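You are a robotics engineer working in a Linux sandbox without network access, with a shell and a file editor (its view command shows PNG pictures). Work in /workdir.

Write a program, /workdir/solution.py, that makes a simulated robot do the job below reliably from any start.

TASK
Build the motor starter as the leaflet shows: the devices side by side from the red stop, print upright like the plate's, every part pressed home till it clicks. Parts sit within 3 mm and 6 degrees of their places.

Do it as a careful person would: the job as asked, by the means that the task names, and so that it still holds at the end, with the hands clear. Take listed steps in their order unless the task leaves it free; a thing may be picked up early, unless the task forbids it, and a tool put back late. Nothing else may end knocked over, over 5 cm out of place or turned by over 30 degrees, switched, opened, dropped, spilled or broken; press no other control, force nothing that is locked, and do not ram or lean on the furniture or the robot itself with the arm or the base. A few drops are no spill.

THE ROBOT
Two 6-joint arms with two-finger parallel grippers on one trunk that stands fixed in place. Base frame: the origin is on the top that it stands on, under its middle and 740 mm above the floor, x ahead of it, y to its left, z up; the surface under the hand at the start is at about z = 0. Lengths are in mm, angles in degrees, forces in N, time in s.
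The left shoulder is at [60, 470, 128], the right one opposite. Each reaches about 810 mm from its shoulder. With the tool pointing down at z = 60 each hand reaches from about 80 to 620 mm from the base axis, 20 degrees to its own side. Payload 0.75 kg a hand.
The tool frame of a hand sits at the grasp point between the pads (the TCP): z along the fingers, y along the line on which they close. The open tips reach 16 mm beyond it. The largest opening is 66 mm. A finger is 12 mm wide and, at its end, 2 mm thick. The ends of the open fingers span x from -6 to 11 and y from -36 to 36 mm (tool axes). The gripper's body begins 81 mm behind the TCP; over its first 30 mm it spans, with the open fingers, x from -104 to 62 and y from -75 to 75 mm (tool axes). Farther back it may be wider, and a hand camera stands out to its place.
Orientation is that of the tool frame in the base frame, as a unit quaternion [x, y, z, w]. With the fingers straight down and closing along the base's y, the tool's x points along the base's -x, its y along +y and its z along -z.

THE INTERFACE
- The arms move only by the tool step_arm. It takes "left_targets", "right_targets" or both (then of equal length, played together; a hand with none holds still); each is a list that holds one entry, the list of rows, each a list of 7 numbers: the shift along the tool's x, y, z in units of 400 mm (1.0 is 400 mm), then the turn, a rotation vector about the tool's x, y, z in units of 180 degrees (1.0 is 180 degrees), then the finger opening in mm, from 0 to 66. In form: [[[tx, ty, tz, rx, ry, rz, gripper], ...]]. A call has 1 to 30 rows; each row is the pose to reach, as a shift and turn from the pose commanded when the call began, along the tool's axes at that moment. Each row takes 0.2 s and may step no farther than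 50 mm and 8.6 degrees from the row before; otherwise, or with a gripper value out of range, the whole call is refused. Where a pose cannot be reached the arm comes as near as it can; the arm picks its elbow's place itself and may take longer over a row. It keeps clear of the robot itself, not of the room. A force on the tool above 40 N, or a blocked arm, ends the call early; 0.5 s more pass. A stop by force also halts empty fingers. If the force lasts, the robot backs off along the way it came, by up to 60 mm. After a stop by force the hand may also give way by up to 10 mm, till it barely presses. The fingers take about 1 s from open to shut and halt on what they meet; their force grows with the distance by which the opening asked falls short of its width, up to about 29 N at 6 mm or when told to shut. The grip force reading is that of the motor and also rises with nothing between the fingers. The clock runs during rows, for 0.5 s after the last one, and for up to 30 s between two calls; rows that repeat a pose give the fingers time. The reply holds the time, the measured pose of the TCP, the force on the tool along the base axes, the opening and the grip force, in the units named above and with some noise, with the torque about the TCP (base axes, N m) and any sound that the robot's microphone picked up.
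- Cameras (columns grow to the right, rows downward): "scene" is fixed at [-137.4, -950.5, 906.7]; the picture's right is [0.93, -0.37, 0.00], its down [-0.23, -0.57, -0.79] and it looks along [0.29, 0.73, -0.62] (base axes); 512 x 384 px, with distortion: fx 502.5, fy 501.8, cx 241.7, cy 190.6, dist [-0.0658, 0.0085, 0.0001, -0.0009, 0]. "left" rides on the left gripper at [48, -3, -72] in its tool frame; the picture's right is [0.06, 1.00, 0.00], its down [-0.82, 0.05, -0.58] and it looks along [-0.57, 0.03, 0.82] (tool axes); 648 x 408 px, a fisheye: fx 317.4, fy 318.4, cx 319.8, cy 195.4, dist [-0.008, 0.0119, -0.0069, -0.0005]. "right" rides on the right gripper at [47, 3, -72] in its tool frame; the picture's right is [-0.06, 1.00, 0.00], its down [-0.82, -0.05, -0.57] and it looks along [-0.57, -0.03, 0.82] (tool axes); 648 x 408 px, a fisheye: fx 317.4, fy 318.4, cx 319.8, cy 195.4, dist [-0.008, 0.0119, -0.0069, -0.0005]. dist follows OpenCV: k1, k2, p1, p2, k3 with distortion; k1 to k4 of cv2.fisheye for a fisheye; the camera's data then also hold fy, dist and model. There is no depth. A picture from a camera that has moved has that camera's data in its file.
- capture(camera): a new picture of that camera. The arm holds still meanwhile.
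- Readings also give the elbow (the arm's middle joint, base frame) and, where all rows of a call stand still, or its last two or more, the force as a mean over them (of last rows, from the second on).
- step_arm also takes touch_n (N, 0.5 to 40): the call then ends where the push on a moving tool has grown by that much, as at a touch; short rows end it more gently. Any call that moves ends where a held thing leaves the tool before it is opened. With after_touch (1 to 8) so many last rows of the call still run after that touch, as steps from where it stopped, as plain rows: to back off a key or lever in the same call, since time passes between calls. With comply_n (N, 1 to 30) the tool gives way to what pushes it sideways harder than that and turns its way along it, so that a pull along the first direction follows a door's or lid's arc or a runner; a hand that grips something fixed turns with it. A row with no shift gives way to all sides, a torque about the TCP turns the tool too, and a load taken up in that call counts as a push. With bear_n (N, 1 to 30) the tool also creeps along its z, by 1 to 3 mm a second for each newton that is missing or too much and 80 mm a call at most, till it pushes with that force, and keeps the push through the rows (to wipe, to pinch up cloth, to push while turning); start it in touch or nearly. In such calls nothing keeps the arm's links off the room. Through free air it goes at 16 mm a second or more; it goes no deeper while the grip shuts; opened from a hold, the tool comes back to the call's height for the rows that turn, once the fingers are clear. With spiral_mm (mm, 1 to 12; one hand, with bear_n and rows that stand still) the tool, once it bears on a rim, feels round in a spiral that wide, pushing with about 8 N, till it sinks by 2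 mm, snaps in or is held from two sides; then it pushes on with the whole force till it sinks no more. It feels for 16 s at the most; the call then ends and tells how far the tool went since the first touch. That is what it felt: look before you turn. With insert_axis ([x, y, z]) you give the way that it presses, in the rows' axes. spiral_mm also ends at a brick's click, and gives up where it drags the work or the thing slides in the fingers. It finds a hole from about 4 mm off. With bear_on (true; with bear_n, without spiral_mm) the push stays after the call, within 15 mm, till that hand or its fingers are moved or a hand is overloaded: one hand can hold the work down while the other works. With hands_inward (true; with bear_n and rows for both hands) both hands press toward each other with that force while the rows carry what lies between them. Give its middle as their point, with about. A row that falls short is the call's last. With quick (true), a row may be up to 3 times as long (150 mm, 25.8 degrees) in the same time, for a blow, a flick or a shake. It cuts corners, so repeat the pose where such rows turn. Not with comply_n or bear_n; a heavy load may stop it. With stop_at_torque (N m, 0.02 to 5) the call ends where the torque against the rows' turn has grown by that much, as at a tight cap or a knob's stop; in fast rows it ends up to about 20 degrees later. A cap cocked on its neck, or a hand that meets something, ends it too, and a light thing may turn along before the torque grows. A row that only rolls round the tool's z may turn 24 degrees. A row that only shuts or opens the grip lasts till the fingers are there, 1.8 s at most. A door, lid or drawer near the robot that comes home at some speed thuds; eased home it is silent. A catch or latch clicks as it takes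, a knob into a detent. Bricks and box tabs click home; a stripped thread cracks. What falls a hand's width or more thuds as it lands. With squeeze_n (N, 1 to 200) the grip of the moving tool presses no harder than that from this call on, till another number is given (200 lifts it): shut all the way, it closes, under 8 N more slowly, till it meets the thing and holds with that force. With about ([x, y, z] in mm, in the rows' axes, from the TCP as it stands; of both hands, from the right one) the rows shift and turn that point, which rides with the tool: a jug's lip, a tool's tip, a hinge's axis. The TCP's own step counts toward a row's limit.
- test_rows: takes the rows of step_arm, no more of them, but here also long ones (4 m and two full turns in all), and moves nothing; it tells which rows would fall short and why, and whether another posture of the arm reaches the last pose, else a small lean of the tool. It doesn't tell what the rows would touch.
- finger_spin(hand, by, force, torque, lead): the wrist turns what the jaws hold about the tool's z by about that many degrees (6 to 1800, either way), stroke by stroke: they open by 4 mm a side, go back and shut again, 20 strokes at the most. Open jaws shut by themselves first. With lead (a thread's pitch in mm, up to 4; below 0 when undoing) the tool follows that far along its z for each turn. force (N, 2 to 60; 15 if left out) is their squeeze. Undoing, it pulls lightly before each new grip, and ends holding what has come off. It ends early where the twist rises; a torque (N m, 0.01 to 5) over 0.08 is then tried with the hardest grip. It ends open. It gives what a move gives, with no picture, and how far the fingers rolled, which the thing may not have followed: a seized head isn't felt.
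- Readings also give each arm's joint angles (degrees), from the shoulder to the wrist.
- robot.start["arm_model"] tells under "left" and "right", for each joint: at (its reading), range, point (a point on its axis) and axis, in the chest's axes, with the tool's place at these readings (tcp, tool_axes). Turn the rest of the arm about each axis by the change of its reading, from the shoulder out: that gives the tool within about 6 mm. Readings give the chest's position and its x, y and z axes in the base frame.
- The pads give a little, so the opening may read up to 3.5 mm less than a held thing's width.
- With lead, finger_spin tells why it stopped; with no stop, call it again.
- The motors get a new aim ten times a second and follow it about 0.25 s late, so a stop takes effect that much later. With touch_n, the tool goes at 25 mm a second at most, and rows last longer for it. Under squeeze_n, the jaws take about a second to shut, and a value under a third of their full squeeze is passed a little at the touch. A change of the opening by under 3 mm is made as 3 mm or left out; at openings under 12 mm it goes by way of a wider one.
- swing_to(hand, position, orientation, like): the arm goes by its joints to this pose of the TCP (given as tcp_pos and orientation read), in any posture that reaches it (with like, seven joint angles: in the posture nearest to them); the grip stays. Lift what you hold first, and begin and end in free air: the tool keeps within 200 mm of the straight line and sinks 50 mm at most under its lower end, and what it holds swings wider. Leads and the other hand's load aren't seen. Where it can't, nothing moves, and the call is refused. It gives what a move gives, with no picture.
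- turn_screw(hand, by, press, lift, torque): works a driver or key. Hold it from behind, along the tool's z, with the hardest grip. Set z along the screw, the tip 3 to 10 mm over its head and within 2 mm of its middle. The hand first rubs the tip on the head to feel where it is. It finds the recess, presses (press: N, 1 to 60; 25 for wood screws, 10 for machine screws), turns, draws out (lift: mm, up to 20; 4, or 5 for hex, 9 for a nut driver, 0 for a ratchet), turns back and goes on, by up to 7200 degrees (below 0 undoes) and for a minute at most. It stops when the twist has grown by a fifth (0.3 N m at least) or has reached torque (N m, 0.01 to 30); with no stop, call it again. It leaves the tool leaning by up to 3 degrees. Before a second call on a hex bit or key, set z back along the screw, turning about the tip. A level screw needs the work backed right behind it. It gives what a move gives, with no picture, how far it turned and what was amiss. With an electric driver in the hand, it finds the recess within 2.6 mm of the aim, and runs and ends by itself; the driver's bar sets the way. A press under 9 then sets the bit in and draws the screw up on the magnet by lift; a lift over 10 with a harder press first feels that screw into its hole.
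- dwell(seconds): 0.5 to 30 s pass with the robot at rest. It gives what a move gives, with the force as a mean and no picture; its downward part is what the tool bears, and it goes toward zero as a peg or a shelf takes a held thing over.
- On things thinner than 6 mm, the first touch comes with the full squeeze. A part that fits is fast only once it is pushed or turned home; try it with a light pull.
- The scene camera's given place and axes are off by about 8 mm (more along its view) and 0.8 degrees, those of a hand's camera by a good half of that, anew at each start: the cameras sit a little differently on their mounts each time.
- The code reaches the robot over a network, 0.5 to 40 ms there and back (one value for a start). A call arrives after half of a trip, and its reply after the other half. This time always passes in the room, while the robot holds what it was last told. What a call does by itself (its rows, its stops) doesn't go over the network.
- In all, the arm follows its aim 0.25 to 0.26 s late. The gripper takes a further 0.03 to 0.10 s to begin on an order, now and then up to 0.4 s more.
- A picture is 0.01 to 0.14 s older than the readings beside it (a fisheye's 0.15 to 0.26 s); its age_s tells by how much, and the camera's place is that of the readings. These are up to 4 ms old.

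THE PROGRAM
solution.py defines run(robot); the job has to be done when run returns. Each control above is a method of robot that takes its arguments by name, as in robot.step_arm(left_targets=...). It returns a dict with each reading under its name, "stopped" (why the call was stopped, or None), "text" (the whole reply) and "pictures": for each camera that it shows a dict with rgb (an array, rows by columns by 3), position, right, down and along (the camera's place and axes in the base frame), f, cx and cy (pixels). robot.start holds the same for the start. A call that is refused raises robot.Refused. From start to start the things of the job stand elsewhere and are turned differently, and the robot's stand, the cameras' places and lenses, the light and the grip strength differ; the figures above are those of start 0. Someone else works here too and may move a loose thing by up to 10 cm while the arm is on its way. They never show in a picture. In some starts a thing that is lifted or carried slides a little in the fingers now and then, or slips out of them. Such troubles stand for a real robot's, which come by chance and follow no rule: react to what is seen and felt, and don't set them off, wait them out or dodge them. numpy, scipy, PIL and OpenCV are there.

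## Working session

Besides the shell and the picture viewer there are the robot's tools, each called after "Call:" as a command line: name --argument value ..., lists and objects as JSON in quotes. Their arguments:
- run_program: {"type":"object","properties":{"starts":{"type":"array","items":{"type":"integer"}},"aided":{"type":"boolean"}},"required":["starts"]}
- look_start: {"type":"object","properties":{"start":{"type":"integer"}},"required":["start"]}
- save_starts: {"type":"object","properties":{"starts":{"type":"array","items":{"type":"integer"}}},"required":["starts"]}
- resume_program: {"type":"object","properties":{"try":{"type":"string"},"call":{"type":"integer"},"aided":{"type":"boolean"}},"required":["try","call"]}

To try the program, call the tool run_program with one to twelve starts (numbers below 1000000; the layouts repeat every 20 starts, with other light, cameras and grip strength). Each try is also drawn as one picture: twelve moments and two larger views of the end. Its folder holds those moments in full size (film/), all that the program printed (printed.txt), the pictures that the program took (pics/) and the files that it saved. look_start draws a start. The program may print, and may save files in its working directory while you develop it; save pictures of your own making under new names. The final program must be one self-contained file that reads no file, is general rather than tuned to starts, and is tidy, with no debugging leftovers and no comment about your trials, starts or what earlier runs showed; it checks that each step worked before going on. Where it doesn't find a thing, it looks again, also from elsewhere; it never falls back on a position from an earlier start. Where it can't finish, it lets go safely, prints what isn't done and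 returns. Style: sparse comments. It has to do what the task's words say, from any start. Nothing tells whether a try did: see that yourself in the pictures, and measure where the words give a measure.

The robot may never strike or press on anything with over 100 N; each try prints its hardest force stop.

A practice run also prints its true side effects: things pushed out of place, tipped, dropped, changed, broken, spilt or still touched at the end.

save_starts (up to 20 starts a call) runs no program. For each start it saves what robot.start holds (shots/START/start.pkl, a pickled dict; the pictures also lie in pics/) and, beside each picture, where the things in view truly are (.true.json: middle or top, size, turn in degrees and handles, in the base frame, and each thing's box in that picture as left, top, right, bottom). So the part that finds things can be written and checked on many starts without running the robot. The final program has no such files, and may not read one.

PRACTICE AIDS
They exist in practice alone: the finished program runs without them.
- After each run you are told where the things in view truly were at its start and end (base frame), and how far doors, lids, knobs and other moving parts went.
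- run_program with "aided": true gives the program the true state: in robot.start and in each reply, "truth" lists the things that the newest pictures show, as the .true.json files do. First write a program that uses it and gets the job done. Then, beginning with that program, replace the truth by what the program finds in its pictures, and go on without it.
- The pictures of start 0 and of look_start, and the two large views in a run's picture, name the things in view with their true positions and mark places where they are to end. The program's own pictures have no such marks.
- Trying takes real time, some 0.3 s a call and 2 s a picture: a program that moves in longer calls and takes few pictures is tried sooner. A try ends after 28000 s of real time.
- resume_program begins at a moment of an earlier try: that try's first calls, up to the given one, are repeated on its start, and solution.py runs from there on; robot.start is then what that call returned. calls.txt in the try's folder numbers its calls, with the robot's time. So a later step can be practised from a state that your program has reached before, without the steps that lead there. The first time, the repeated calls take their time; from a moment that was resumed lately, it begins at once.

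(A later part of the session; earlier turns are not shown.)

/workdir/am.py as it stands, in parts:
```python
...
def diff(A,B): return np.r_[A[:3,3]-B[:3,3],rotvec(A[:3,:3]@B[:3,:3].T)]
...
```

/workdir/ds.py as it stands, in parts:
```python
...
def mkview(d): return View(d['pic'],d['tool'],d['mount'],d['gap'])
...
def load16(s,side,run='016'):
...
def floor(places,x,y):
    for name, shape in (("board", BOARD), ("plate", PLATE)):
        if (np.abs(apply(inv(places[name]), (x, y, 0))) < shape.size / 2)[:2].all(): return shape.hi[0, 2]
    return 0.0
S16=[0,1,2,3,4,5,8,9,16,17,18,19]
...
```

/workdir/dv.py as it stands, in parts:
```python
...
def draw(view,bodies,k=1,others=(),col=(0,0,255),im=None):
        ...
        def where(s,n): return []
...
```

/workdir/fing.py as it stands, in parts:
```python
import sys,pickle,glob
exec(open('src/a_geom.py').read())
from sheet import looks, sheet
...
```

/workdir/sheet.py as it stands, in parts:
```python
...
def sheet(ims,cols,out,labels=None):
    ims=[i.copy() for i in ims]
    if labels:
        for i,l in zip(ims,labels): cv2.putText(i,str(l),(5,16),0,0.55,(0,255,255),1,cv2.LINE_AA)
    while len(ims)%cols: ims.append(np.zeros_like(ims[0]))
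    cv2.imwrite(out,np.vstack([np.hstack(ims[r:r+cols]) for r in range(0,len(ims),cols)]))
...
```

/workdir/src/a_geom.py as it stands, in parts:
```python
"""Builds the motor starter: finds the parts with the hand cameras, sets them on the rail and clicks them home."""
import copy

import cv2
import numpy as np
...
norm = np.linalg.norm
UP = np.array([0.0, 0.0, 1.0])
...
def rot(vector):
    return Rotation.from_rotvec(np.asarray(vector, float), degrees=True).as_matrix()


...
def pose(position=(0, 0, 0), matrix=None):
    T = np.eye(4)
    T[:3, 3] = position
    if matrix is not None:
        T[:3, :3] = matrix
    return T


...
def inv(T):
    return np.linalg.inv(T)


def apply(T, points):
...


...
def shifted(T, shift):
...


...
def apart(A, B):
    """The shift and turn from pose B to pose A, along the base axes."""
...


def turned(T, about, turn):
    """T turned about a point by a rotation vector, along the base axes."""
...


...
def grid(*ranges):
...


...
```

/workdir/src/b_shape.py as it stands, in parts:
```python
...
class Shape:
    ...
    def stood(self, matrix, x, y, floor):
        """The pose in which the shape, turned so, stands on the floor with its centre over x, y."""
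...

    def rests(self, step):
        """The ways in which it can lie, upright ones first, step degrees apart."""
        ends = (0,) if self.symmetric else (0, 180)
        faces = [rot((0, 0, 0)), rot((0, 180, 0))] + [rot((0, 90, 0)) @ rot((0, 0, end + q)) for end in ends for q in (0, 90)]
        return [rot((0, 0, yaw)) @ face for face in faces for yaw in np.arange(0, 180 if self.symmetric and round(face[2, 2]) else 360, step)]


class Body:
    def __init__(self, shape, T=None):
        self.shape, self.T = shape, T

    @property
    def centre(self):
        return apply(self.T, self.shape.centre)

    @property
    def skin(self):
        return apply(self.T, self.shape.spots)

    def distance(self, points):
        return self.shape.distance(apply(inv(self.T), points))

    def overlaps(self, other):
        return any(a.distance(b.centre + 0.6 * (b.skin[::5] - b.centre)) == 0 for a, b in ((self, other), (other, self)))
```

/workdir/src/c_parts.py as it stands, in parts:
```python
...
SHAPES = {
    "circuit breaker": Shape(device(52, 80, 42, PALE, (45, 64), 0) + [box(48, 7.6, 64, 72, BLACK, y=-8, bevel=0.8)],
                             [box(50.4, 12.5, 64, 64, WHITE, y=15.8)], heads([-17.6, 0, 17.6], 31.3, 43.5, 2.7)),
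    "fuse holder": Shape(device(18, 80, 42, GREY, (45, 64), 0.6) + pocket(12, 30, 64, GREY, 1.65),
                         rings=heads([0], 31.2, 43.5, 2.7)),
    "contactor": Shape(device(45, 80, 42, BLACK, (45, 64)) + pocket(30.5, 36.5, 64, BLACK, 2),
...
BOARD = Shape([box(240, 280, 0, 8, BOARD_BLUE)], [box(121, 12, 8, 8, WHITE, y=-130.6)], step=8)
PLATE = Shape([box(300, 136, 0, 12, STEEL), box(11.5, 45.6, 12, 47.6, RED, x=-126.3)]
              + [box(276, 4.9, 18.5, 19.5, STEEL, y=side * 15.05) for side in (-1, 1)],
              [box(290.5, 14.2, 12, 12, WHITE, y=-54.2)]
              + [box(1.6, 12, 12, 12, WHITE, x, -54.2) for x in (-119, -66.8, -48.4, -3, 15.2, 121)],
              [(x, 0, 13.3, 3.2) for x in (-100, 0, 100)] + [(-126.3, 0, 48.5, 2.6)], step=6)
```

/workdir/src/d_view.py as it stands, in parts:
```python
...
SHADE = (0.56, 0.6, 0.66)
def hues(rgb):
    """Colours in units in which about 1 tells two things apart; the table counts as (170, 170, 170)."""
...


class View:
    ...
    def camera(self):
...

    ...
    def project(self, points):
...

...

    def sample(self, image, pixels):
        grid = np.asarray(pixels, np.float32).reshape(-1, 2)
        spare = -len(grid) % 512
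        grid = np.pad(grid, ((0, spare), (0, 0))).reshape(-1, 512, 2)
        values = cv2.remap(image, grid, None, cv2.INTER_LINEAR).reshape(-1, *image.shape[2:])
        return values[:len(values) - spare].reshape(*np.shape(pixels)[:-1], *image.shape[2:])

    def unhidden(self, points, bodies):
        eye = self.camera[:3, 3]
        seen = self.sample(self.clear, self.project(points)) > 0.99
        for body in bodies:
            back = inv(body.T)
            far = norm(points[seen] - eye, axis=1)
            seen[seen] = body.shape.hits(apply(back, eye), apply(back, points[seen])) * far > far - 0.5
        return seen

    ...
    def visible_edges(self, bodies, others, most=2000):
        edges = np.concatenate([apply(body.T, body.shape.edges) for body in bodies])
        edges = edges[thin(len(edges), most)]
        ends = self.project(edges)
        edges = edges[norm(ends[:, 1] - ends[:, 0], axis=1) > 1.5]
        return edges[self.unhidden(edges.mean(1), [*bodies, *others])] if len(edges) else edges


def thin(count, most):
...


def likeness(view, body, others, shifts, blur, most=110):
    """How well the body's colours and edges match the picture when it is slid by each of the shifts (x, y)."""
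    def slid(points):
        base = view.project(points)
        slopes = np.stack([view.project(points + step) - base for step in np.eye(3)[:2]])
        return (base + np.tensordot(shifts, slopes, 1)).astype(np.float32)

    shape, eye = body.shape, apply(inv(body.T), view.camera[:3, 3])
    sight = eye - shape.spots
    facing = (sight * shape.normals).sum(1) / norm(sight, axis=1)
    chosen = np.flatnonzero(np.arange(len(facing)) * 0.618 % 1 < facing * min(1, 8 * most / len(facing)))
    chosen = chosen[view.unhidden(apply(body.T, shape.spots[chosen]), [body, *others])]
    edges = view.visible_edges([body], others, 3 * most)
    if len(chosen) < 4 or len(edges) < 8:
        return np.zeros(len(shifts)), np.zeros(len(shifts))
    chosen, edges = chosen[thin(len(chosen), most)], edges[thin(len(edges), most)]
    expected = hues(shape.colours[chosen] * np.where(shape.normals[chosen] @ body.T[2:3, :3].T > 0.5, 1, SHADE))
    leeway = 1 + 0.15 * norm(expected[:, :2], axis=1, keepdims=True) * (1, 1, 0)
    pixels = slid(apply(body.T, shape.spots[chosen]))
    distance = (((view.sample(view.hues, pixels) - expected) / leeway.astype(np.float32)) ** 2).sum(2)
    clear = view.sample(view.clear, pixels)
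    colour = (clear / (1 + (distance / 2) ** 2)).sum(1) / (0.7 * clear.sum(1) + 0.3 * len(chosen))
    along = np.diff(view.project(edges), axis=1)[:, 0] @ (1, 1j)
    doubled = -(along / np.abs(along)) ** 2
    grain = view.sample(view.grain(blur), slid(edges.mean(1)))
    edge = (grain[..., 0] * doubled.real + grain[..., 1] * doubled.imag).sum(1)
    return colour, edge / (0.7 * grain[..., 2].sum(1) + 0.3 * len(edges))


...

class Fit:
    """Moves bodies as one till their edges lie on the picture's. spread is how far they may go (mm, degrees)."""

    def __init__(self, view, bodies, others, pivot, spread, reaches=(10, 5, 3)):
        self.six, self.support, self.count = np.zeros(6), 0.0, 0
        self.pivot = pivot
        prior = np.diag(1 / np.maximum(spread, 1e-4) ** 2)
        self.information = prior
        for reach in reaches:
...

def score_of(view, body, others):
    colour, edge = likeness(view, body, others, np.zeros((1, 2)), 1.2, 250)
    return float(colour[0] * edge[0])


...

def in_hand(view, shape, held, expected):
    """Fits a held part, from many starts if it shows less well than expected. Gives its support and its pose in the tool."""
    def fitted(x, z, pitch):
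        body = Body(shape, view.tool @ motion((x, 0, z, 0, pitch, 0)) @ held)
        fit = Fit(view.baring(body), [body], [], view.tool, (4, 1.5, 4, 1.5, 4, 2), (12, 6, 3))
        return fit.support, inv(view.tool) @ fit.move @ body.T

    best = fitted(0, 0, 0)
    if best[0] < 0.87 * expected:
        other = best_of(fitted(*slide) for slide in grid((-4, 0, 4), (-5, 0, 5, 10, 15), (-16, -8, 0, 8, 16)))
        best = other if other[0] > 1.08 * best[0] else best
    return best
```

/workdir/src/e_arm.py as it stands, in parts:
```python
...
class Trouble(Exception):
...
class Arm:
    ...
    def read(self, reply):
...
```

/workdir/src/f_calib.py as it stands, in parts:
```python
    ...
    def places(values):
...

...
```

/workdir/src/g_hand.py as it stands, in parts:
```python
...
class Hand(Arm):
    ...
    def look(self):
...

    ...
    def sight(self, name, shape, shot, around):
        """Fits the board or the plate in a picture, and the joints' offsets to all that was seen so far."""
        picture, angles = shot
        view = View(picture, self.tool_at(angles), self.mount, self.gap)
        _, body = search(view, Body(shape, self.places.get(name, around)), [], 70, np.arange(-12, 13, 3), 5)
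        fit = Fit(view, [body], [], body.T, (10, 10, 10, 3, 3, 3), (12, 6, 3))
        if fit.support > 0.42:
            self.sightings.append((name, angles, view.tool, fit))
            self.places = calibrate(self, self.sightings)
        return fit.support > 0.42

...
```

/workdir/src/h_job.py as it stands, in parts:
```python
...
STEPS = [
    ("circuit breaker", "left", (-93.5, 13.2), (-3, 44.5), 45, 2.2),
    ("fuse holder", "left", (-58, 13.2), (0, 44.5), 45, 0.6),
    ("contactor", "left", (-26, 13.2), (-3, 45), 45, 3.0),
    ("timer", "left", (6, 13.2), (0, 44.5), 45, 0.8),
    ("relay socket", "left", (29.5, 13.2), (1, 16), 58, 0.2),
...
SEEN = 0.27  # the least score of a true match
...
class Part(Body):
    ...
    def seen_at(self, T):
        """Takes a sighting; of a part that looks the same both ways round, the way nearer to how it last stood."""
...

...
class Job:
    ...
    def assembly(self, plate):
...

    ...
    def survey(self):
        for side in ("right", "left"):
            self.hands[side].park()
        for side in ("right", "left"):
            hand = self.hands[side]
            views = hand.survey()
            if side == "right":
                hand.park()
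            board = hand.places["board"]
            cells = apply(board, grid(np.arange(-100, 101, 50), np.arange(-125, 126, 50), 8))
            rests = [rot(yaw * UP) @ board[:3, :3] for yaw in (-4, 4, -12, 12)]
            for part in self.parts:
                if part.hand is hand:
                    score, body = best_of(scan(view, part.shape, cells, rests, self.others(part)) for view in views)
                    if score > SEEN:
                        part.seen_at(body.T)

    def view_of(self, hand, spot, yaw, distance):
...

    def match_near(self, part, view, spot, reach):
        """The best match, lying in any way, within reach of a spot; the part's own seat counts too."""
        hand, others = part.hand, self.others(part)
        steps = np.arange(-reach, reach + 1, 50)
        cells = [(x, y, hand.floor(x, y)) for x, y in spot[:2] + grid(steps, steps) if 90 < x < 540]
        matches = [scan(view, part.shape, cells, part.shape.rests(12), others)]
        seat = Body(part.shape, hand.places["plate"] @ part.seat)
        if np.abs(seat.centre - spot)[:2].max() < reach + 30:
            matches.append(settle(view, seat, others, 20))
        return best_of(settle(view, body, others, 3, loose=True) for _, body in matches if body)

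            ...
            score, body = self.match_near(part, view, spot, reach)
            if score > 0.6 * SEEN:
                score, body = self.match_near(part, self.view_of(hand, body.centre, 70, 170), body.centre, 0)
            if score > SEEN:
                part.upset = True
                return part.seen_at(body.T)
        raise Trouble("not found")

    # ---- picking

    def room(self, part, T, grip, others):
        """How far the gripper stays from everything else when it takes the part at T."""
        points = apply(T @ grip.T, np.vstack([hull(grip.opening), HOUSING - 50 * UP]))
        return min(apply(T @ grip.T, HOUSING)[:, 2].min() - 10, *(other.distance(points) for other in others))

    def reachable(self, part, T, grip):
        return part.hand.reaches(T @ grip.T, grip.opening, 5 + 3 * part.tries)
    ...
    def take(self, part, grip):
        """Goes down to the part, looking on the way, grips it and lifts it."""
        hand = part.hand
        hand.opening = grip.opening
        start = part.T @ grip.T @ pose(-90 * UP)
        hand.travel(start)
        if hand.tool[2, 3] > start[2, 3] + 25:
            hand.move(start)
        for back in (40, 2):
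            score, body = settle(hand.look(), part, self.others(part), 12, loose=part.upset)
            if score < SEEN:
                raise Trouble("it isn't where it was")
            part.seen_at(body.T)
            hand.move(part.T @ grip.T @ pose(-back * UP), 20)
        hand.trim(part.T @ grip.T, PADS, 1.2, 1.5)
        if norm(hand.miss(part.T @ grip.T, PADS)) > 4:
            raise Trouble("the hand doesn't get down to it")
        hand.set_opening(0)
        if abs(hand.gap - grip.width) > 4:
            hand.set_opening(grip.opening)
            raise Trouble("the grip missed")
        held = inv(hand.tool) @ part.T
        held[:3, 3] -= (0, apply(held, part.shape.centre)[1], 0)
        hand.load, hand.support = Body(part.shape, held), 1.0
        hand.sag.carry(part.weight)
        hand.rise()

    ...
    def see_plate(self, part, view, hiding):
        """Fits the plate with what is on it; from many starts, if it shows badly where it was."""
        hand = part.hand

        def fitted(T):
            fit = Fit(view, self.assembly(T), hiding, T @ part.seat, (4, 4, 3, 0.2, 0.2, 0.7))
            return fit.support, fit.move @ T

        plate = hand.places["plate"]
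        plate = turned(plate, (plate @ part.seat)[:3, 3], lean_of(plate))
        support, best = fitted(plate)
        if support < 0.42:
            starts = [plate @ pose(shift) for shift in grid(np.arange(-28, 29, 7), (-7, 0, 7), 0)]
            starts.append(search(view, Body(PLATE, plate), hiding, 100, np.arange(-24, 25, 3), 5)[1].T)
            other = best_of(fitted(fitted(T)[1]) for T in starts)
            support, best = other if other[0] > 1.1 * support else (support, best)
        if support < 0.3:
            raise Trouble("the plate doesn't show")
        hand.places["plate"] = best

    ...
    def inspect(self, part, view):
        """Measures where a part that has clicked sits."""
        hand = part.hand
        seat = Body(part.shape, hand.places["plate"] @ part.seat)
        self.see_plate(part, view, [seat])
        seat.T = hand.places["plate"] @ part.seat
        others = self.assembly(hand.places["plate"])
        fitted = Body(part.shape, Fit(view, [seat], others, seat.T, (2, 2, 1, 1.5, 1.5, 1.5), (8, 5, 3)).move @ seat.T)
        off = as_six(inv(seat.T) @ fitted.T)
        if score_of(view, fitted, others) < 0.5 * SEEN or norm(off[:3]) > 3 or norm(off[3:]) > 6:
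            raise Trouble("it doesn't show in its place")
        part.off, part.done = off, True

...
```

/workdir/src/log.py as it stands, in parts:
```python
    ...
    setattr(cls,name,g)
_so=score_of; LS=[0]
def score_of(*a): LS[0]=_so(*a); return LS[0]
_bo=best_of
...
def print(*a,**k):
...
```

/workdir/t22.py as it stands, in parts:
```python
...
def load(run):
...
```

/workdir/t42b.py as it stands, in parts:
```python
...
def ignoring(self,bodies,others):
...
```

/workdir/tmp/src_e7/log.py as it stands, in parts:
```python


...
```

View /workdir/tmp/v.png

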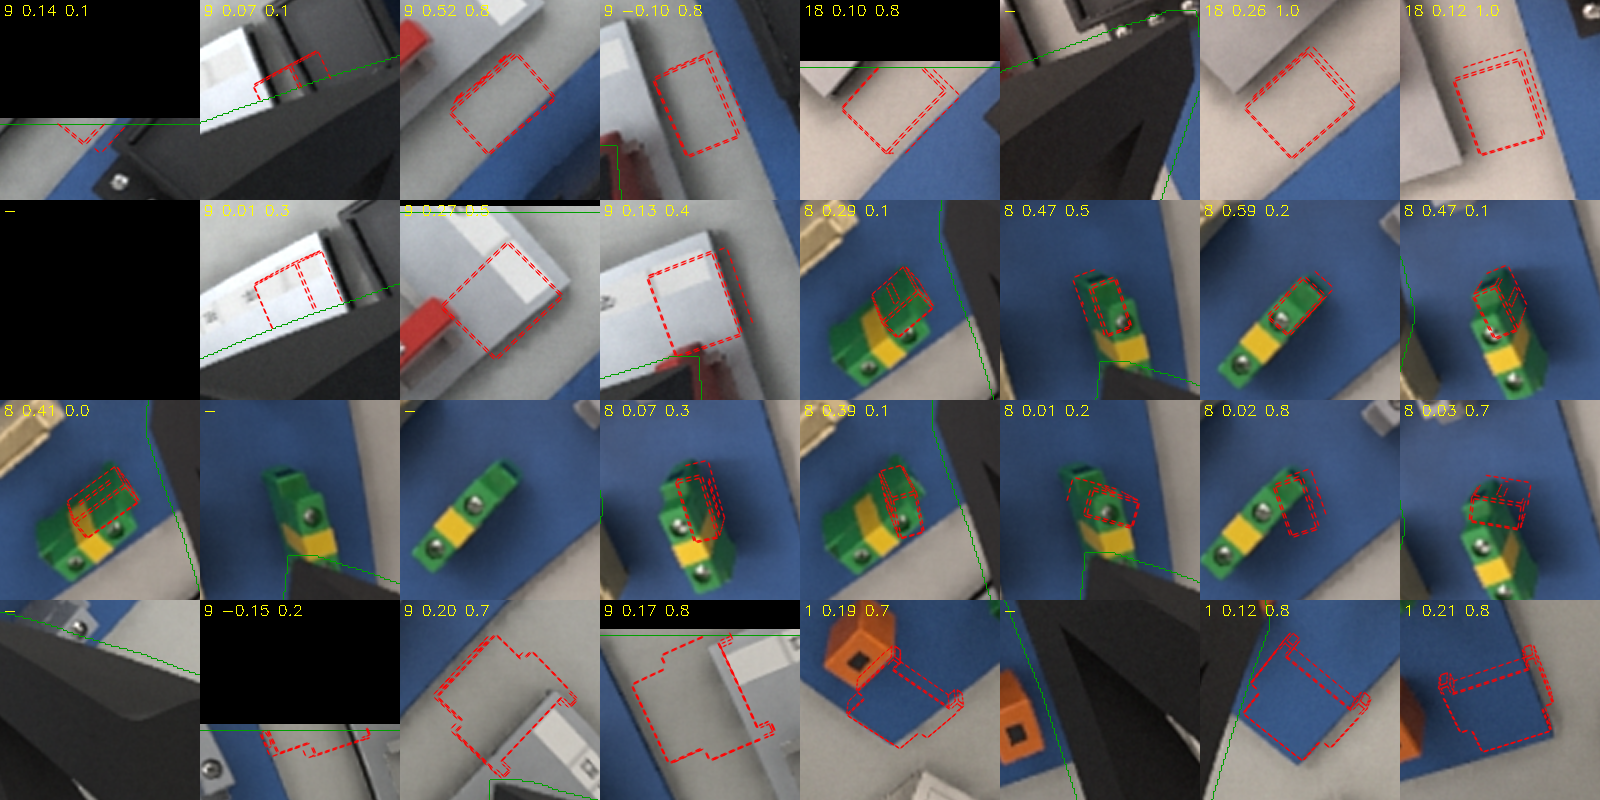

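```bash
cd /workdir; cp -r src tmp/src_014; python3 - <<'E'
s=open('src/d_view.py').read()
a=s.index('def likeness('); b=s.index('class Fit:')
s=s[:a]+'''def likeness(view, body, others, shifts, blur, most):
    """For the body slid by each of the shifts (x, y): how well its colours and its edges match, and the share that shows."""
    def slid(points):
        base = view.project(points)
        slopes = np.stack([view.project(points + step) - base for step in np.eye(3)[:2]])
        return (base + np.tensordot(shifts, slopes, 1)).astype(np.float32)

    shape, eye = body.shape, apply(inv(body.T), view.camera[:3, 3])
    sight = eye - shape.spots
    facing = (sight * shape.normals).sum(1) / norm(sight, axis=1)
    chosen = np.flatnonzero(np.arange(len(facing)) * 0.618 % 1 < facing * min(1, 8 * most / len(facing)))
    chosen = chosen[view.unhidden(apply(body.T, shape.spots[chosen]), [body])]
    edges = view.visible_edges([body], others, 3 * most)
    if len(chosen) < 4 or len(edges) < 8:
        return np.zeros((3, len(shifts)))
    chosen, edges = chosen[thin(len(chosen), most)], edges[thin(len(edges), most)]
    expected = hues(shape.colours[chosen] * np.where(shape.normals[chosen] @ body.T[2:3, :3].T > 0.5, 1, SHADE))
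    leeway = 1 + 0.15 * norm(expected[:, :2], axis=1, keepdims=True) * (1, 1, 0)
    spots = apply(body.T, shape.spots[chosen])
    pixels = slid(spots)
    distance = (((view.sample(view.hues, pixels) - expected) / leeway.astype(np.float32)) ** 2).sum(2)
    clear = view.sample(view.clear, pixels) * view.unhidden(spots, others)
    colour = (clear / (1 + (distance / 2) ** 2)).sum(1) / (clear.sum(1) + 0.5)
    along = np.diff(view.project(edges), axis=1)[:, 0] @ (1, 1j)
    doubled = -(along / np.abs(along)) ** 2
    grain = view.sample(view.grain(blur), slid(edges.mean(1)))
    edge = (grain[..., 0] * doubled.real + grain[..., 1] * doubled.imag).sum(1)
    return colour, edge / (0.7 * grain[..., 2].sum(1) + 0.3 * len(edges)), clear.mean(1)


def pooled(scores, shares):
    """The mean score of several views; less, where they show under half of the thing."""
    return (scores * shares).sum(0) / np.maximum(shares.sum(0), len(shares) / 2)


def best_of(matches):
    return max(matches, key=lambda match: match[0], default=(0.0, None))


def search(views, body, others, reach, yaws, step=2.2):
    """The best match within reach mm of the body, at these turns from it; step is in pixels."""
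    pitch = step * min(norm(view.camera[:3, 3] - body.centre) / view.lens["f"] for view in views)
    ticks = np.arange(-round(reach / pitch), round(reach / pitch) + 1) * pitch
    shifts, matches = grid(ticks, ticks), []
    for yaw in yaws:
        T = turned(body.T, body.centre, yaw * UP)
        colour, edge, share = np.stack([likeness(view, Body(body.shape, T), others, shifts, 0.7 * step, 110) for view in views], 1)
        score = pooled(colour * (edge + 0.15), share)
        matches.append((score.max(), Body(body.shape, shifted(T, (*shifts[score.argmax()], 0)))))
    return best_of(matches)


'''+s[b:]
a=s.index('def score_of('); b=s.index('def in_hand(')
s=s[:a]+'''def judge(views, bodies, others):
    """The score of a thing, given as it was fitted in each view, and the best of those fits."""
    colour, edge, share = np.hstack([likeness(view, body, others, np.zeros((1, 2)), 1.2, 250) for view, body in zip(views, bodies)])
    return pooled(colour * edge, share), bodies[(colour * edge * share).argmax()]


def settle(views, body, others, reach, loose=False):
    """Searches near a body and fits what it finds there. A loose fit also lets it lean and stand higher or lower."""
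    _, body = search(views, body, others, reach, (-4, 0, 4))
    matches = []
    for spread, reaches, odds in (((4, 4, 1.5, 0.7, 0.7, 5), (5, 3), 1), ((6, 6, 6, 8, 8, 6), (14, 9, 5, 3), 0.85))[:1 + loose]:
        fits = [Fit(view, [body], others, pose(body.centre), spread, reaches) for view in views]
        score, fitted = judge(views, [Body(body.shape, fit.move @ body.T) for fit in fits], others)
        matches.append((odds * score, fitted))
    return best_of(matches)


def scan(views, shape, cells, rests, others, loose=False):
    """The best match within 25 mm of any cell (x, y, floor), leaving out what is known to be something else."""
    found, shifts = [], grid(*[np.arange(-24, 25, 4.0)] * 2)
    for cell in cells:
        near = [other for other in others if other.distance(np.array([cell])) < 110]
        bodies = [Body(shape, shape.stood(rest, *cell)) for rest in rests]
        hints = (np.stack([likeness(view, body, near, shifts, 2.1, 30) for view in views], 1) for body in bodies[::8])
        if any(pooled(colour, share).max() > 0.3 for colour, _, share in hints):
            matches = sorted((search(views, body, near, 26, [0], 3) for body in bodies), key=lambda match: -match[0])
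            found += [match for match in matches[:1 + len(rests) // 8] if not any(map(match[1].overlaps, near))]
    found.sort(key=lambda match: -match[0])
    matches = [settle(views, body, others, 4, loose) for _, body in found[:3 + len(rests) // 8]]
    return best_of(match for match in matches if not any(map(match[1].overlaps, others)))


'''+s[b:]
s=s.replace('''        seen = self.sample(self.clear, self.project(points)) > 0.99
        for body in bodies:''','''        seen = np.ones(len(points), bool)
        for body in bodies:''')
s=s.replace('''        edges = edges[norm(ends[:, 1] - ends[:, 0], axis=1) > 1.5]
        return edges[self.unhidden(edges.mean(1), [*bodies, *others])] if len(edges) else edges''','''        edges = edges[(norm(ends[:, 1] - ends[:, 0], axis=1) > 1.5) & (self.sample(self.clear, ends.mean(1)) > 0.99)]
        return edges[self.unhidden(edges.mean(1), [*bodies, *others])]''')
s=s.replace('''    def sample(self, image, pixels):''','''    def ignoring(self, bodies, others):
        """A copy that is blind along the edges of these bodies."""
        view = copy.copy(self)
        view.clear, view.grains = self.clear.copy(), {}
        cv2.polylines(view.clear, np.round(self.project(self.visible_edges(bodies, others))).astype(np.int32), False, 0, 5)
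        return view

    def sample(self, image, pixels):''')
open('src/d_view.py','w').write(s)
s=open('src/b_shape.py').read()
a=s.index('    def rests('); b=s.index('class Body:')
s=s[:a]+'''    def rests(self, fallen):
        """The ways in which it can stand, or lie when it has fallen, 12 degrees apart."""
        ends = (0,) if self.symmetric else (0, 180)
        sides = [rot((0, 90, 0)) @ rot((0, 0, end + quarter)) for end in ends for quarter in (0, 90)]
        faces = [rot((0, 180, 0)), *sides] if fallen else [np.eye(3)]
        return [rot(yaw * UP) @ face for face in faces for yaw in range(0, 180 if self.symmetric and round(face[2, 2]) else 360, 12)]


'''+s[b:]
open('src/b_shape.py','w').write(s)
s=open('src/g_hand.py').read()
s=s.replace("search(view, Body(shape, self.places","search([view], Body(shape, self.places")
open('src/g_hand.py','w').write(s)
E
cat > t45.py <<'E'
from ds import *
cv2.setNumThreads(1)
import collections; sc=collections.defaultdict(list)
for s in S16[int(sys.argv[1])::2]:
  t0=time.time()
  for side in ('left','right'):
    D,parts=load16(s,side); V=[mkview(d) for d in D['survey']]; board=D['places']['board']
    cells = apply(board, grid(np.arange(-100, 101, 50), np.arange(-125, 126, 50), 8))
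    rests = [rot(yaw * UP) @ board[:3, :3] for yaw in (-4, 4, -12, 12)]
    oth=[Body(PLATE,D['places']['plate'])]
    for n,sd,*_ in STEPS:
        if sd!=side: continue
        score,b=scan(V,SHAPES[n],cells,rests,oth)
        e=min(norm(b.centre-p.centre) for p in parts if p.name==n) if b else 999
        sc[n].append(score)
        if e>3.5: print(s,n,score,e)
        oth.append(b)
  print(s,round(time.time()-t0),flush=True)
for n in sc: print(n,np.array(sc[n]))
E
python3 t45.py 0 > tmp/a.log & python3 t45.py 1; wait; cat tmp/a.log
```

```text
1 contactor 0.47831083238827976 4.39386981470542
1 auxiliary block 0.689728788528245 3.795643181769111
1 13
3 blue terminal 0.5792914366333112 3.804577374106062
3 marker 0.5604472844673917 4.475799987418143
3 14
5 15
9 14
17 14
19 marker 0.5434522316477074 4.399183286940588
19 15
circuit breaker [0.7  0.73 0.69 0.71 0.7  0.73]
fuse holder [0.44 0.56 0.47 0.51 0.5  0.49]
contactor [0.48 0.47 0.44 0.49 0.48 0.48]
timer [0.66 0.66 0.67 0.68 0.66 0.62]
relay socket [0.55 0.52 0.53 0.54 0.53 0.5 ]
auxiliary block [0.69 0.67 0.71 0.68 0.7  0.68]
grey terminal [0.72 0.75 0.72 0.7  0.69 0.65 0.72 0.71 0.68 0.75 0.73 0.7  0.71 0.7  0.67 0.68 0.67 0.64]
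blue terminal [0.56 0.58 0.49 0.5  0.53 0.54]
earth terminal [0.6  0.56 0.62 0.61 0.59 0.56]
end stop [0.69 0.76 0.65 0.72 0.67 0.7 ]
fuse carrier [0.74 0.75 0.75 0.72 0.75 0.71]
relay [0.75 0.7  0.74 0.72 0.75 0.75]
marker [0.54 0.56 0.54 0.53 0.56 0.54]
0 marker 0.5601986729201346 4.187702943744519
0 15
2 15
4 blue terminal 0.5167612729663279 4.273009309446235
4 fuse carrier 0.73971919964826 4.369001783361211
4 marker 0.5675108999524895 4.912771104960093
4 14
8 13
16 15
18 15
circuit breaker [0.74 0.75 0.73 0.75 0.69 0.73]
fuse holder [0.59 0.54 0.53 0.54 0.48 0.61]
contactor [0.47 0.41 0.49 0.48 0.44 0.51]
timer [0.65 0.64 0.63 0.66 0.65 0.63]
relay socket [0.5  0.48 0.51 0.54 0.52 0.5 ]
auxiliary block [0.68 0.65 0.66 0.68 0.67 0.68]
grey terminal [0.77 0.72 0.71 0.7  0.66 0.62 0.74 0.72 0.7  0.74 0.71 0.68 0.77 0.71 0.68 0.74 0.73 0.72]
blue terminal [0.53 0.54 0.52 0.54 0.51 0.55]
earth terminal [0.57 0.55 0.59 0.62 0.58 0.6 ]
end stop [0.75 0.7  0.73 0.68 0.69 0.72]
fuse carrier [0.71 0.76 0.74 0.62 0.72 0.74]
relay [0.71 0.71 0.71 0.73 0.74 0.73]
marker [0.56 0.54 0.57 0.53 0.59 0.58]
```

```bash
cd /workdir; python3 - <<'E'
s=open('src/h_job.py').read()
s=s.replace("score, body = best_of(scan(view, part.shape, cells, rests, self.others(part)) for view in views)","score, body = scan(views, part.shape, cells, rests, self.others(part))")
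a=s.index('    def match_near('); b=s.index('    # ---- picking')
s=s[:a]+'''    def views_of(self, part, spot, yaws, distance):
        """Two views of a spot, blind to the edges of the board and the plate."""
        hand, views = part.hand, []
        known = [Body(BOARD, hand.places["board"]), Body(PLATE, hand.places["plate"])]
        for yaw in yaws:
            if len(views) < 2:
                with suppress(Trouble):
                    views.append(self.view_of(hand, spot, yaw, distance).ignoring(known, self.others(part)))
        return views

    def match_near(self, part, views, spot, reach):
        """The best match within reach of a spot: standing, on its seat or fallen."""
        hand, others = part.hand, self.others(part)
        steps = np.arange(-reach, reach + 1, 50)
        cells = [(x, y, hand.floor(x, y)) for x, y in spot[:2] + grid(steps, steps) if 60 < x < 540]
        cells += [(*body.centre[:2], body.skin[:, 2].max()) for body in self.assembly(hand.places["plate"])[1:]
                  if body.distance(spot[None]) < reach + 25]
        matches = [scan(views, part.shape, cells, part.shape.rests(False), others, True)]
        seat = Body(part.shape, hand.places["plate"] @ part.seat)
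        if np.abs(seat.centre - spot)[:2].max() < reach + 30:
            matches.append(settle(views, seat, others, 20, True))
        score, body = best_of(matches)
        if reach == 0 or score < 1.4 * SEEN:
            fallen = scan(views, part.shape, cells, part.shape.rests(True), others, True)
            score, body = fallen if fallen[0] > 1.25 * score else (score, body)
        return score, body

    def find(self, part):
        """Looks for a part round where it last was, then over the board and the plate, and checks each find from near."""
        hand = part.hand
        board, plate = hand.places["board"][:3, 3], hand.places["plate"][:3, 3] + (0, 50 * hand.outward, 0)
        last = board if part.T is None else part.centre * (1, 1, 0)
        for spot, yaws, reach in ((last, (70, 0, 35), 100), (last, (35, -35, 0), 150), (plate, (0, 70, 35), 200), (board, (90, -20, 35), 200)):
            views = self.views_of(part, spot, yaws, 250 + reach / 3)
            score, body = self.match_near(part, views, spot, reach) if views else (0, None)
            views = self.views_of(part, body.centre, (0, 80, 40, -30), 180) if score > 0.6 * SEEN else []
            score, body = self.match_near(part, views, body.centre, 0) if views else (0, None)
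            if score > SEEN:
                part.upset = True
                return part.seen_at(body.T)
        raise Trouble("not found")

'''+s[b:]
s=s.replace("settle(hand.look(), part, self.others(part), 12, loose=part.upset)","settle([hand.look()], part, self.others(part), 12, part.upset)")
s=s.replace("search(view, Body(PLATE, plate)","search([view], Body(PLATE, plate)")
s=s.replace("if score_of(view, fitted, others) <","if judge([view], [fitted], others)[0] <")
open('src/h_job.py','w').write(s)
s=open('src/a_geom.py').read()
s=s.replace("import copy\n","import copy\nfrom contextlib import suppress\n")
open('src/a_geom.py','w').write(s)
s=open('src/log.py').read()
s=s.replace("""_so=score_of; LS=[0]
def score_of(*a): LS[0]=_so(*a); return LS[0]""","""_so=judge; LS=[0]
def judge(*a): r=_so(*a); LS[0]=r[0]; return r""")
open('src/log.py','w').write(s)
E
cat > t46.py <<'E'
from ds import *
cv2.setNumThreads(1)
ims=[]
for r in pickle.load(open('tmp/cand_drop.pkl','rb')):
    ds=[d for d in pickle.load(open(f"runs/015_start{r['s']}/views.pkl",'rb')) if d['side']==r['side']]; places=ds[-1]['places']
    oth=[Body(PLATE,places['plate'])]; V=[mkview(ds[j]).ignoring([Body(BOARD,places['board']),oth[0]],oth) for j in r['best'][:2]]
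    sh=SHAPES[r['name']]; c=r['c']; cells=[(c[0]+7,c[1]-6,floor(places,*c[:2]))]; t0=time.time()
    up=scan(V,sh,cells,sh.rests(False),oth,True); fa=scan(V,sh,cells,sh.rests(True),oth,True)
    m=fa if fa[0]>1.25*up[0] else up
    if m[1] is None: print(r['name'],'none'); continue
    print(r['s'],r['name'].ljust(16),'up %.2f fallen %.2f'%(up[0],fa[0]),'tilt %3d true %3d'%(np.degrees(np.arccos(m[1].T[2,2])),r['truth']['tilt']),m[1].centre-c,round(time.time()-t0,1))
    for v in V:
        im=draw(v,[m[1]],2); p=(v.project(c)*2).astype(int); im=cv2.copyMakeBorder(im,400,400,400,400,0); p=np.clip(p+400,110,[1500,1100]); ims.append(im[p[1]-110:p[1]+110,p[0]-110:p[0]+110].copy())
sheet(ims,8,'tmp/v.png')
E
python3 t46.py
```

```text
12 fuse holder      up 0.16 fallen 0.62 tilt  77 true  79 [-0.82 -0.51  1.91] 2.2
12 relay socket     up 0.20 fallen 0.39 tilt 179 true 180 [-0.72  0.42 -0.21] 1.5
12 auxiliary block  up 0.44 fallen 0.59 tilt 161 true 180 [ 3.42  2.62 -2.43] 1.4
12 grey terminal    up 0.16 fallen 0.48 tilt  90 true  90 [-4.17  2.37  0.21] 1.3
12 earth terminal   up 0.36 fallen 0.55 tilt 176 true 173 [-0.21  3.77 -2.06] 1.4
12 end stop         up 0.13 fallen 0.58 tilt  88 true 104 [-0.97  3.78 -0.58] 1.4
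12 fuse carrier     up 0.48 fallen 0.74 tilt  89 true  90 [0.25 1.85 0.41] 1.2
12 relay            up 0.56 fallen 0.66 tilt   1 true  72 [-2.69  2.88 -1.16] 1.1
12 marker           up 0.15 fallen 0.30 tilt  90 true  90 [-3.36  2.04 -0.41] 0.9
14 fuse holder      up 0.40 fallen 0.26 tilt   0 true   0 [-2.46  0.15 -0.27] 1.4
14 timer            up 0.11 fallen 0.77 tilt  90 true  90 [-0.04 -1.32  0.96] 3.0
14 auxiliary block  up 0.00 fallen 0.30 tilt  89 true   0 [-1.97  1.16  2.89] 1.2
14 grey terminal    up 0.11 fallen 0.35 tilt  89 true  90 [-0.07  2.55 -4.14] 1.5
14 earth terminal   up 0.15 fallen 0.76 tilt  89 true  90 [-0.16 -1.1   0.69] 1.9
14 end stop         up 0.17 fallen 0.53 tilt  85 true  79 [0.95 0.68 1.04] 1.5
14 fuse carrier     up 0.48 fallen 0.54 tilt   0 true   0 [ 1.51  2.41 -0.  ] 1.0
14 relay            up 0.79 fallen 0.73 tilt   0 true   0 [1.29 0.61 0.8 ] 1.2
15 fuse holder      up 0.21 fallen 0.24 tilt   0 true  52 [ 28.57  -4.13 -17.34] 1.6
15 timer            up 0.11 fallen 0.17 tilt  90 true  51 [-9.52  3.41  5.67] 2.3
15 relay socket     up 0.45 fallen 0.36 tilt   0 true   0 [-1.38  0.56 -0.15] 1.9
15 auxiliary block  up 0.25 fallen 0.30 tilt   0 true   0 [-1.78  0.35  0.72] 1.6
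15 earth terminal   up 0.75 fallen 0.32 tilt   0 true   0 [1.84 0.69 2.05] 1.7
15 end stop         up 0.14 fallen 0.61 tilt  89 true  90 [ 3.09 -1.17  0.79] 1.4
15 fuse carrier     up 0.25 fallen 0.42 tilt  89 true  90 [-2.06 -0.06  0.04] 0.6
```

View /workdir/tmp/v.png

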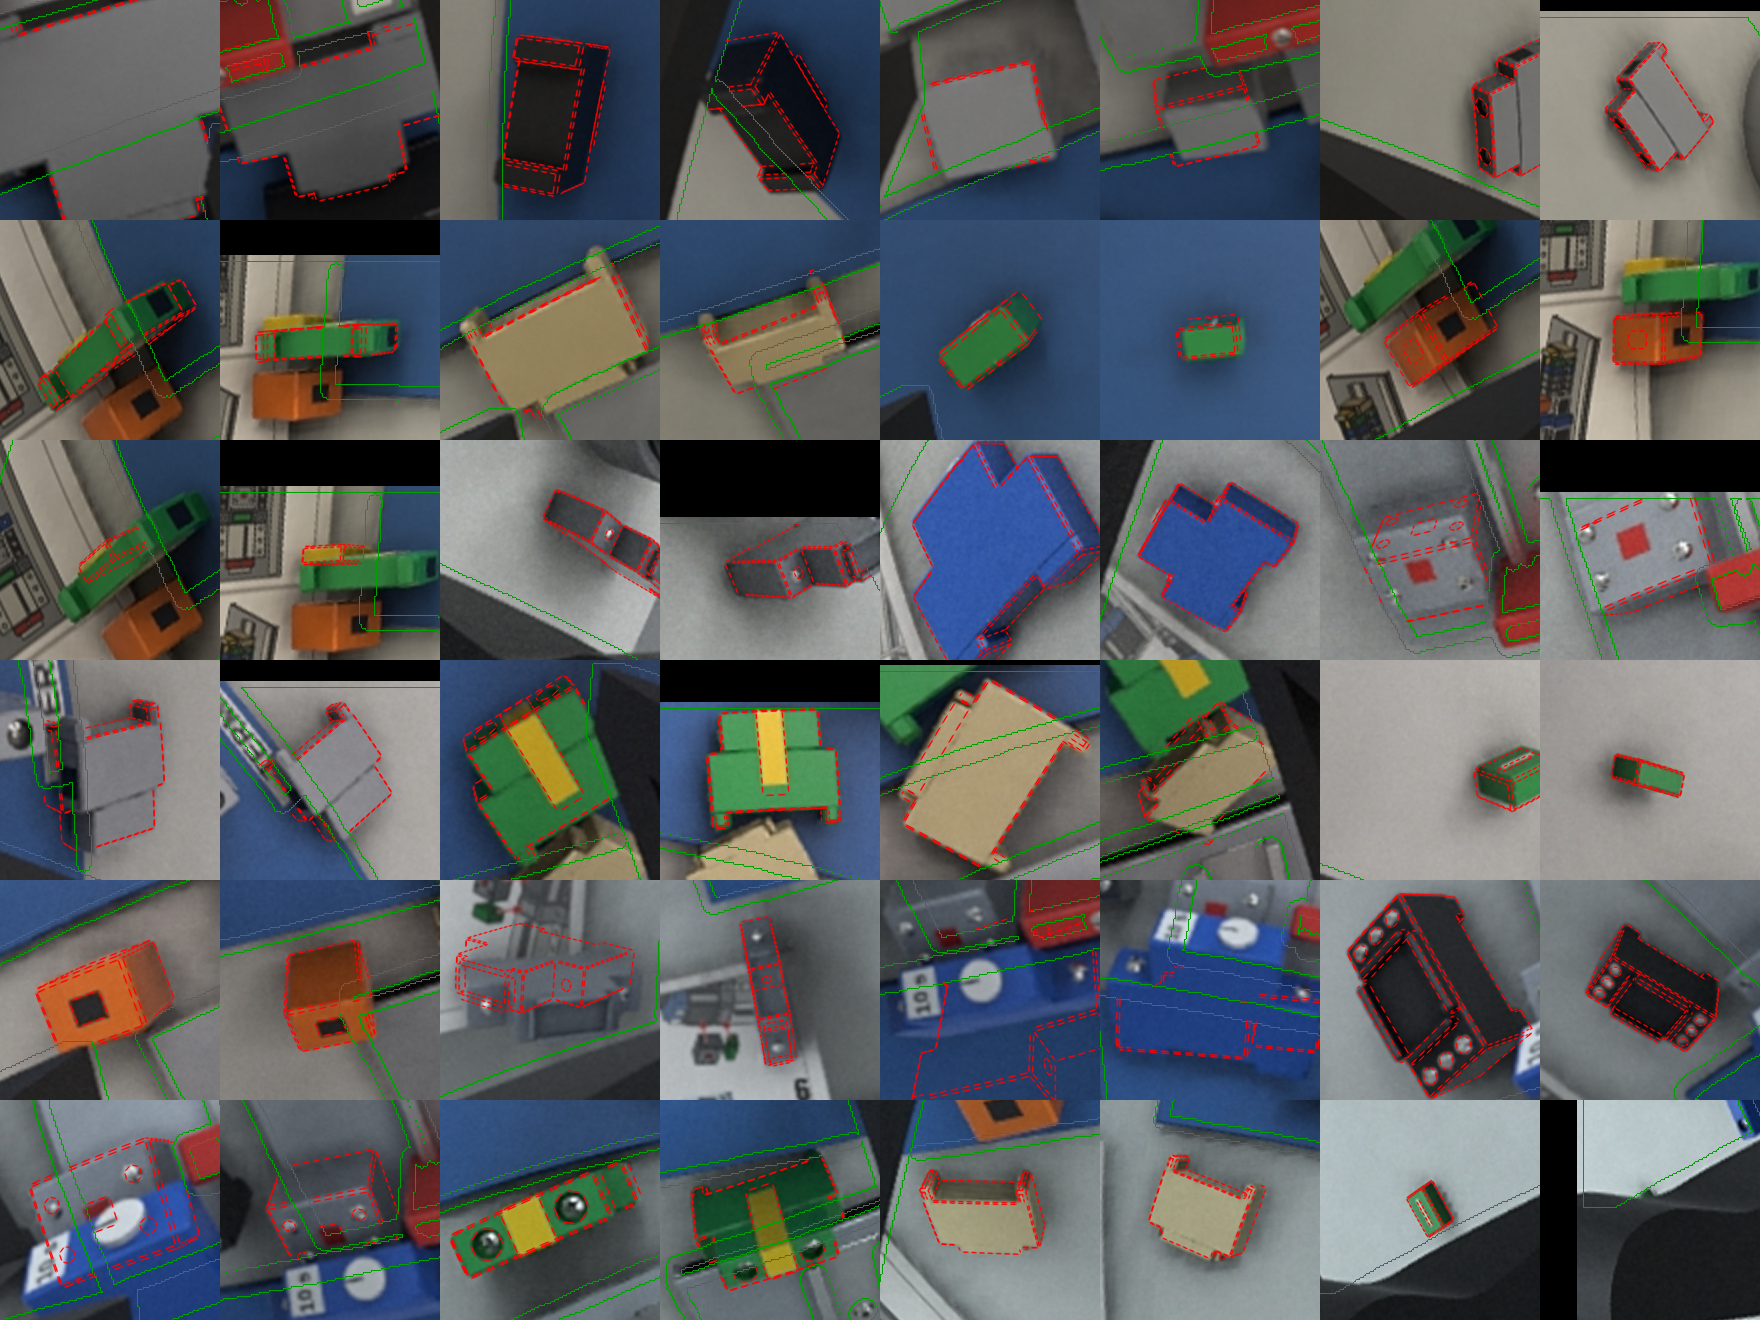

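```bash
cd /workdir; grep -l "pop" runs/01[0-4]*/trace.txt; grep -n -A60 "TAKE auxiliary" runs/014_start8/trace.txt | cut -c1-210 | grep -v "^.*   bear" | head -70
```

```text
runs/011_start3/trace.txt
194:384 TAKE auxiliary block std
195-386  seen auxiliary block 0.74 [366.  231.2  22.3] [  0.    0.  -81.4] ([362.0, 225.0, 20.0], -83.0, 0)
196-388 PRINT auxiliary block: it isn't where it was
197-389 FIND auxiliary block [366.  231.2  22.3]
198-391  match 100 0.81 (array([327.2, 117.4,  23.9]), array([   1.5, -179.9,   -0.1])) ([363.0, 297.0, 20.0], -82.0, 0)
199-393  match 0 0.52 (array([329.4,  88.1,  32.1]), array([ 69.3, -68.1, -68.8])) ([363.0, 297.0, 20.0], -82.0, 0)
200-393  seen auxiliary block 0.52 [329.4  88.1  32.1] [ 69.8 -68.5 -68.5] ([363.0, 297.0, 20.0], -82.0, 0)
201-394    test left hand would fall short: row 4, 5, 6 (row 4: joint 6 at its end (1 is at the shoulder); short by 2.0 mm and 108.0 degrees; another posture of the a
202:397 TAKE auxiliary block [  0.   10.2   7.3  50.5 -50.5  79.3]
203-399  seen auxiliary block 0.44 [333.6  80.2  28.8] [ 63.6 -65.3 -68.8] ([363.0, 297.0, 20.0], -82.0, 0)
204-401  seen auxiliary block 0.37 [336.7  80.2  28.1] [ 63.8 -64.9 -68.4] ([363.0, 297.0, 20.0], -82.0, 0)
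205-405 PRINT auxiliary block: the grip missed
206-406 FIND auxiliary block [336.7  80.2  28.1]
207-408  match 100 0.35 (array([330.6,  12.2,  29. ]), array([-0.9, 89.5,  0.9])) ([363.0, 297.0, 20.0], -82.0, 0)
208-410  match 0 0.58 (array([330.5, -19.3,  26. ]), array([ 127.6,    1.9, -125.3])) ([363.0, 297.0, 20.0], -82.0, 0)
209-410  seen auxiliary block 0.58 [330.5 -19.3  26. ] [  1.3 -90.    1.3] ([363.0, 297.0, 20.0], -82.0, 0)
210-411    test left hand would fall short: row 4, 5, 6 (row 4: joint 6 at its end (1 is at the shoulder); short by 4.0 mm and 110.0 degrees; another posture of the a
211:414 TAKE auxiliary block [ 10.2   0.    7.3   0.  -65.    0. ]
212-416  seen auxiliary block 0.46 [332.  -10.1  10.9] [  0.2 -90.    0.2] ([363.0, 297.0, 20.0], -82.0, 0)
213-416 PRINT auxiliary block: out of reach
214-417 FIND auxiliary block [332.  -10.1  10.9]
215-419  match 100 0.22 (array([259.2,  29.4,  89.7]), array([  0.6,   0.3, -80.1])) ([363.0, 297.0, 20.0], -82.0, 0)
216-421  match 0 0.05 (array([253.7,  -1.8,  89.3]), array([  0.3,   0.4, -87.9])) ([363.0, 297.0, 20.0], -82.0, 0)
217-423  match 150 0.40 (array([192.6, -93.5,  11.6]), array([ 123.4, -121.5,   -8.7])) ([363.0, 297.0, 20.0], -82.0, 0)
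218-425  match 0 0.00 None ([363.0, 297.0, 20.0], -82.0, 0)
219-427  match 200 0.85 (array([365. , 303.4,  22.3]), array([-137.1,  115.5,   -0.9])) ([363.0, 297.0, 20.0], -82.0, 0)
220-429  match 0 0.88 (array([365.5, 303.2,  22.9]), array([-135.8,  116.5,    0. ])) ([363.0, 297.0, 20.0], -82.0, 0)
221-429  seen auxiliary block 0.88 [365.5 303.2  22.9] [-117.2 -136.6   -0. ] ([363.0, 297.0, 20.0], -82.0, 0)
222-430    test left hand would fall short: row 4, 5, 6 (row 4: joint 6 at its end (1 is at the shoulder); short by 1.0 mm and 87.0 degrees; another posture of the ar
223-431    test left hand would fall short: row 4, 5, 6 (row 4: joint 6 at its end (1 is at the shoulder); short by 2.0 mm and 87.0 degrees; another posture of the ar
224:434 TAKE auxiliary block [  0.    0.    0.8  -0.   -0.  -90. ]
225-436  seen auxiliary block 0.89 [365.6 302.8  23.2] [116.6 137.2   0. ] ([363.0, 297.0, 20.0], -82.0, 0)
226-438  seen auxiliary block 0.86 [366.6 303.1  21.2] [116.3 137.4  -0. ] ([363.0, 297.0, 20.0], -82.0, 0)
227-441 PUT auxiliary block [ 344.4  292.2   32.  -179.5  -13.7    0. ]
228-451    test left hand would fall short: row 6 (row 6: joint 6 at its end (1 is at the shoulder); short by 10.0 mm and 36.0 degrees; another posture of the arm rea
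229-452    test left hand would fall short: row 5, 6 (row 5: joint 6 at its end (1 is at the shoulder); short by 2.0 mm and 53.0 degrees; another posture of the arm r
230-455    test left hand would fall short: row 6 (row 6: joint 6 at its end (1 is at the shoulder); short by 10.0 mm and 36.0 degrees; another posture of the arm rea
231-457    test left hand would fall short: row 6 (row 6: joint 6 at its end (1 is at the shoulder); short by 11.0 mm and 38.0 degrees; another posture of the arm rea
232-459    test left hand would fall short: row 5, 6 (row 5: joint 6 at its end (1 is at the shoulder); short by 1.0 mm and 37.0 degrees; another posture of the arm r
233-461    test left hand would fall short: row 6 (row 6: joint 6 at its end (1 is at the shoulder); short by 12.0 mm and 41.0 degrees; another posture of the arm rea
234:463 TAKE auxiliary block [  0.    0.    0.8  -0.   -0.  -90. ]
235-465  seen auxiliary block 0.88 [344.9 291.2  22.1] [179.5  13.4   0. ] ([342.0, 287.0, 20.0], -173.0, 0)
236-467  seen auxiliary block 0.83 [344.8 292.1  21.2] [179.5  13.5  -0. ] ([342.0, 287.0, 20.0], -173.0, 0)
237-471 PUT auxiliary block [ 344.4  292.2   32.  -171.1   56.     0. ]
238-481    test left hand would fall short: row 6 (row 6: joint 6 at its end (1 is at the shoulder); short by 18.0 mm and 66.0 degrees; another posture of the arm rea
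239-482    test left hand would fall short: row 5, 6 (row 5: joint 6 at its end (1 is at the shoulder); short by 1.0 mm and 99.0 degrees; another posture of the arm r
240-485    test left hand would fall short: row 5, 6 (row 5: joint 6 at its end (1 is at the shoulder); short by 2.0 mm and 40.0 degrees; another posture of the arm r
241-487    test left hand would fall short: row 6 (row 6: joint 6 at its end (1 is at the shoulder); short by 18.0 mm and 66.0 degrees; another posture of the arm rea
242-489    test left hand would fall short: row 5, 6 (row 5: joint 6 at its end (1 is at the shoulder); short by 2.0 mm and 43.0 degrees; another posture of the arm r
243-491    test left hand would fall short: row 6 (row 6: joint 6 at its end (1 is at the shoulder); short by 18.0 mm and 67.0 degrees; another posture of the arm rea
244-493    test left hand would fall short: row 5, 6 (row 5: joint 6 at its end (1 is at the shoulder); short by 2.0 mm and 37.0 degrees; another posture of the arm r
245-495    test left hand would fall short: row 6 (row 6: joint 6 at its end (1 is at the shoulder); short by 16.0 mm and 59.0 degrees; another posture of the arm rea
246-497    test left hand would fall short: row 6 (row 6: joint 6 at its end (1 is at the shoulder); short by 16.0 mm and 58.0 degrees; another posture of the arm rea
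247-499    test left hand would fall short: row 5, 6 (row 5: joint 6 at its end (1 is at the shoulder); short by 2.0 mm and 46.0 degrees; another posture of the arm r
248-501    test left hand would fall short: row 6 (row 6: joint 6 at its end (1 is at the shoulder); short by 20.0 mm and 73.0 degrees; another posture of the arm rea
249-503    test left hand would fall short: row 5, 6 (row 5: joint 6 at its end (1 is at the shoulder); short by 3.0 mm and 44.0 degrees; another posture of the arm r
250-505    test left hand would fall short: row 5, 6 (row 5: joint 6 at its end (1 is at the shoulder); short by 3.0 mm and 49.0 degrees; another posture of the arm r
251-507    test left hand would fall short: row 6 (row 6: joint 6 at its end (1 is at the shoulder); short by 20.0 mm and 71.0 degrees; another posture of the arm rea
252-509    test left hand would fall short: row 5, 6 (row 5: joint 6 at its end (1 is at the shoulder); short by 3.0 mm and 46.0 degrees; another posture of the arm r
253-511    test left hand would fall short: row 6 (row 6: joint 6 at its end (1 is at the shoulder); short by 20.0 mm and 74.0 degrees; another posture of the arm rea
254-513    test left hand would fall short: row 6 (row 6: joint 6 at its end (1 is at the shoulder); short by 14.0 mm and 51.0 degrees; another posture of the arm rea
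255-515    test left hand would fall short: row 5, 6 (row 5: joint 6 at its end (1 is at the shoulder); short by 4.0 mm and 40.0 degrees; another posture of the arm r
256-517    test left hand would fall short: row 6 (row 6: joint 6 at its end (1 is at the shoulder); short by 18.0 mm and 69.0 degrees; another posture of the arm rea
257-520    test left hand would fall short: row 5, 6 (row 5: joint 6 at its end (1 is at the shoulder); short by 2.0 mm and 32.0 degrees; another posture of the arm r
258-522    test left hand would fall short: row 6 (row 6: joint 6 at its end (1 is at the shoulder); short by 15.0 mm and 60.0 degrees; another posture of the arm rea
259:524 TAKE auxiliary block [  0.    0.    0.8  -0.   -0.  -90. ]
260-526  seen auxiliary block 0.91 [345.4 292.3  21.9] [171.3 -55.3   0. ] ([342.0, 287.0, 20.0], 143.0, 0)
261-528  seen auxiliary block 0.82 [345.5 291.4  21.1] [171.4 -54.9  -0. ] ([342.0, 287.0, 20.0], 143.0, 0)
262-532 PUT auxiliary block [ 344.4  292.2   32.  -136.6  117.2    0. ]
263-542    test left hand would fall short: row 6 (row 6: joint 6 at its end (1 is at the shoulder); short by 30.0 mm and 108.0 degrees; another posture of the arm re
```

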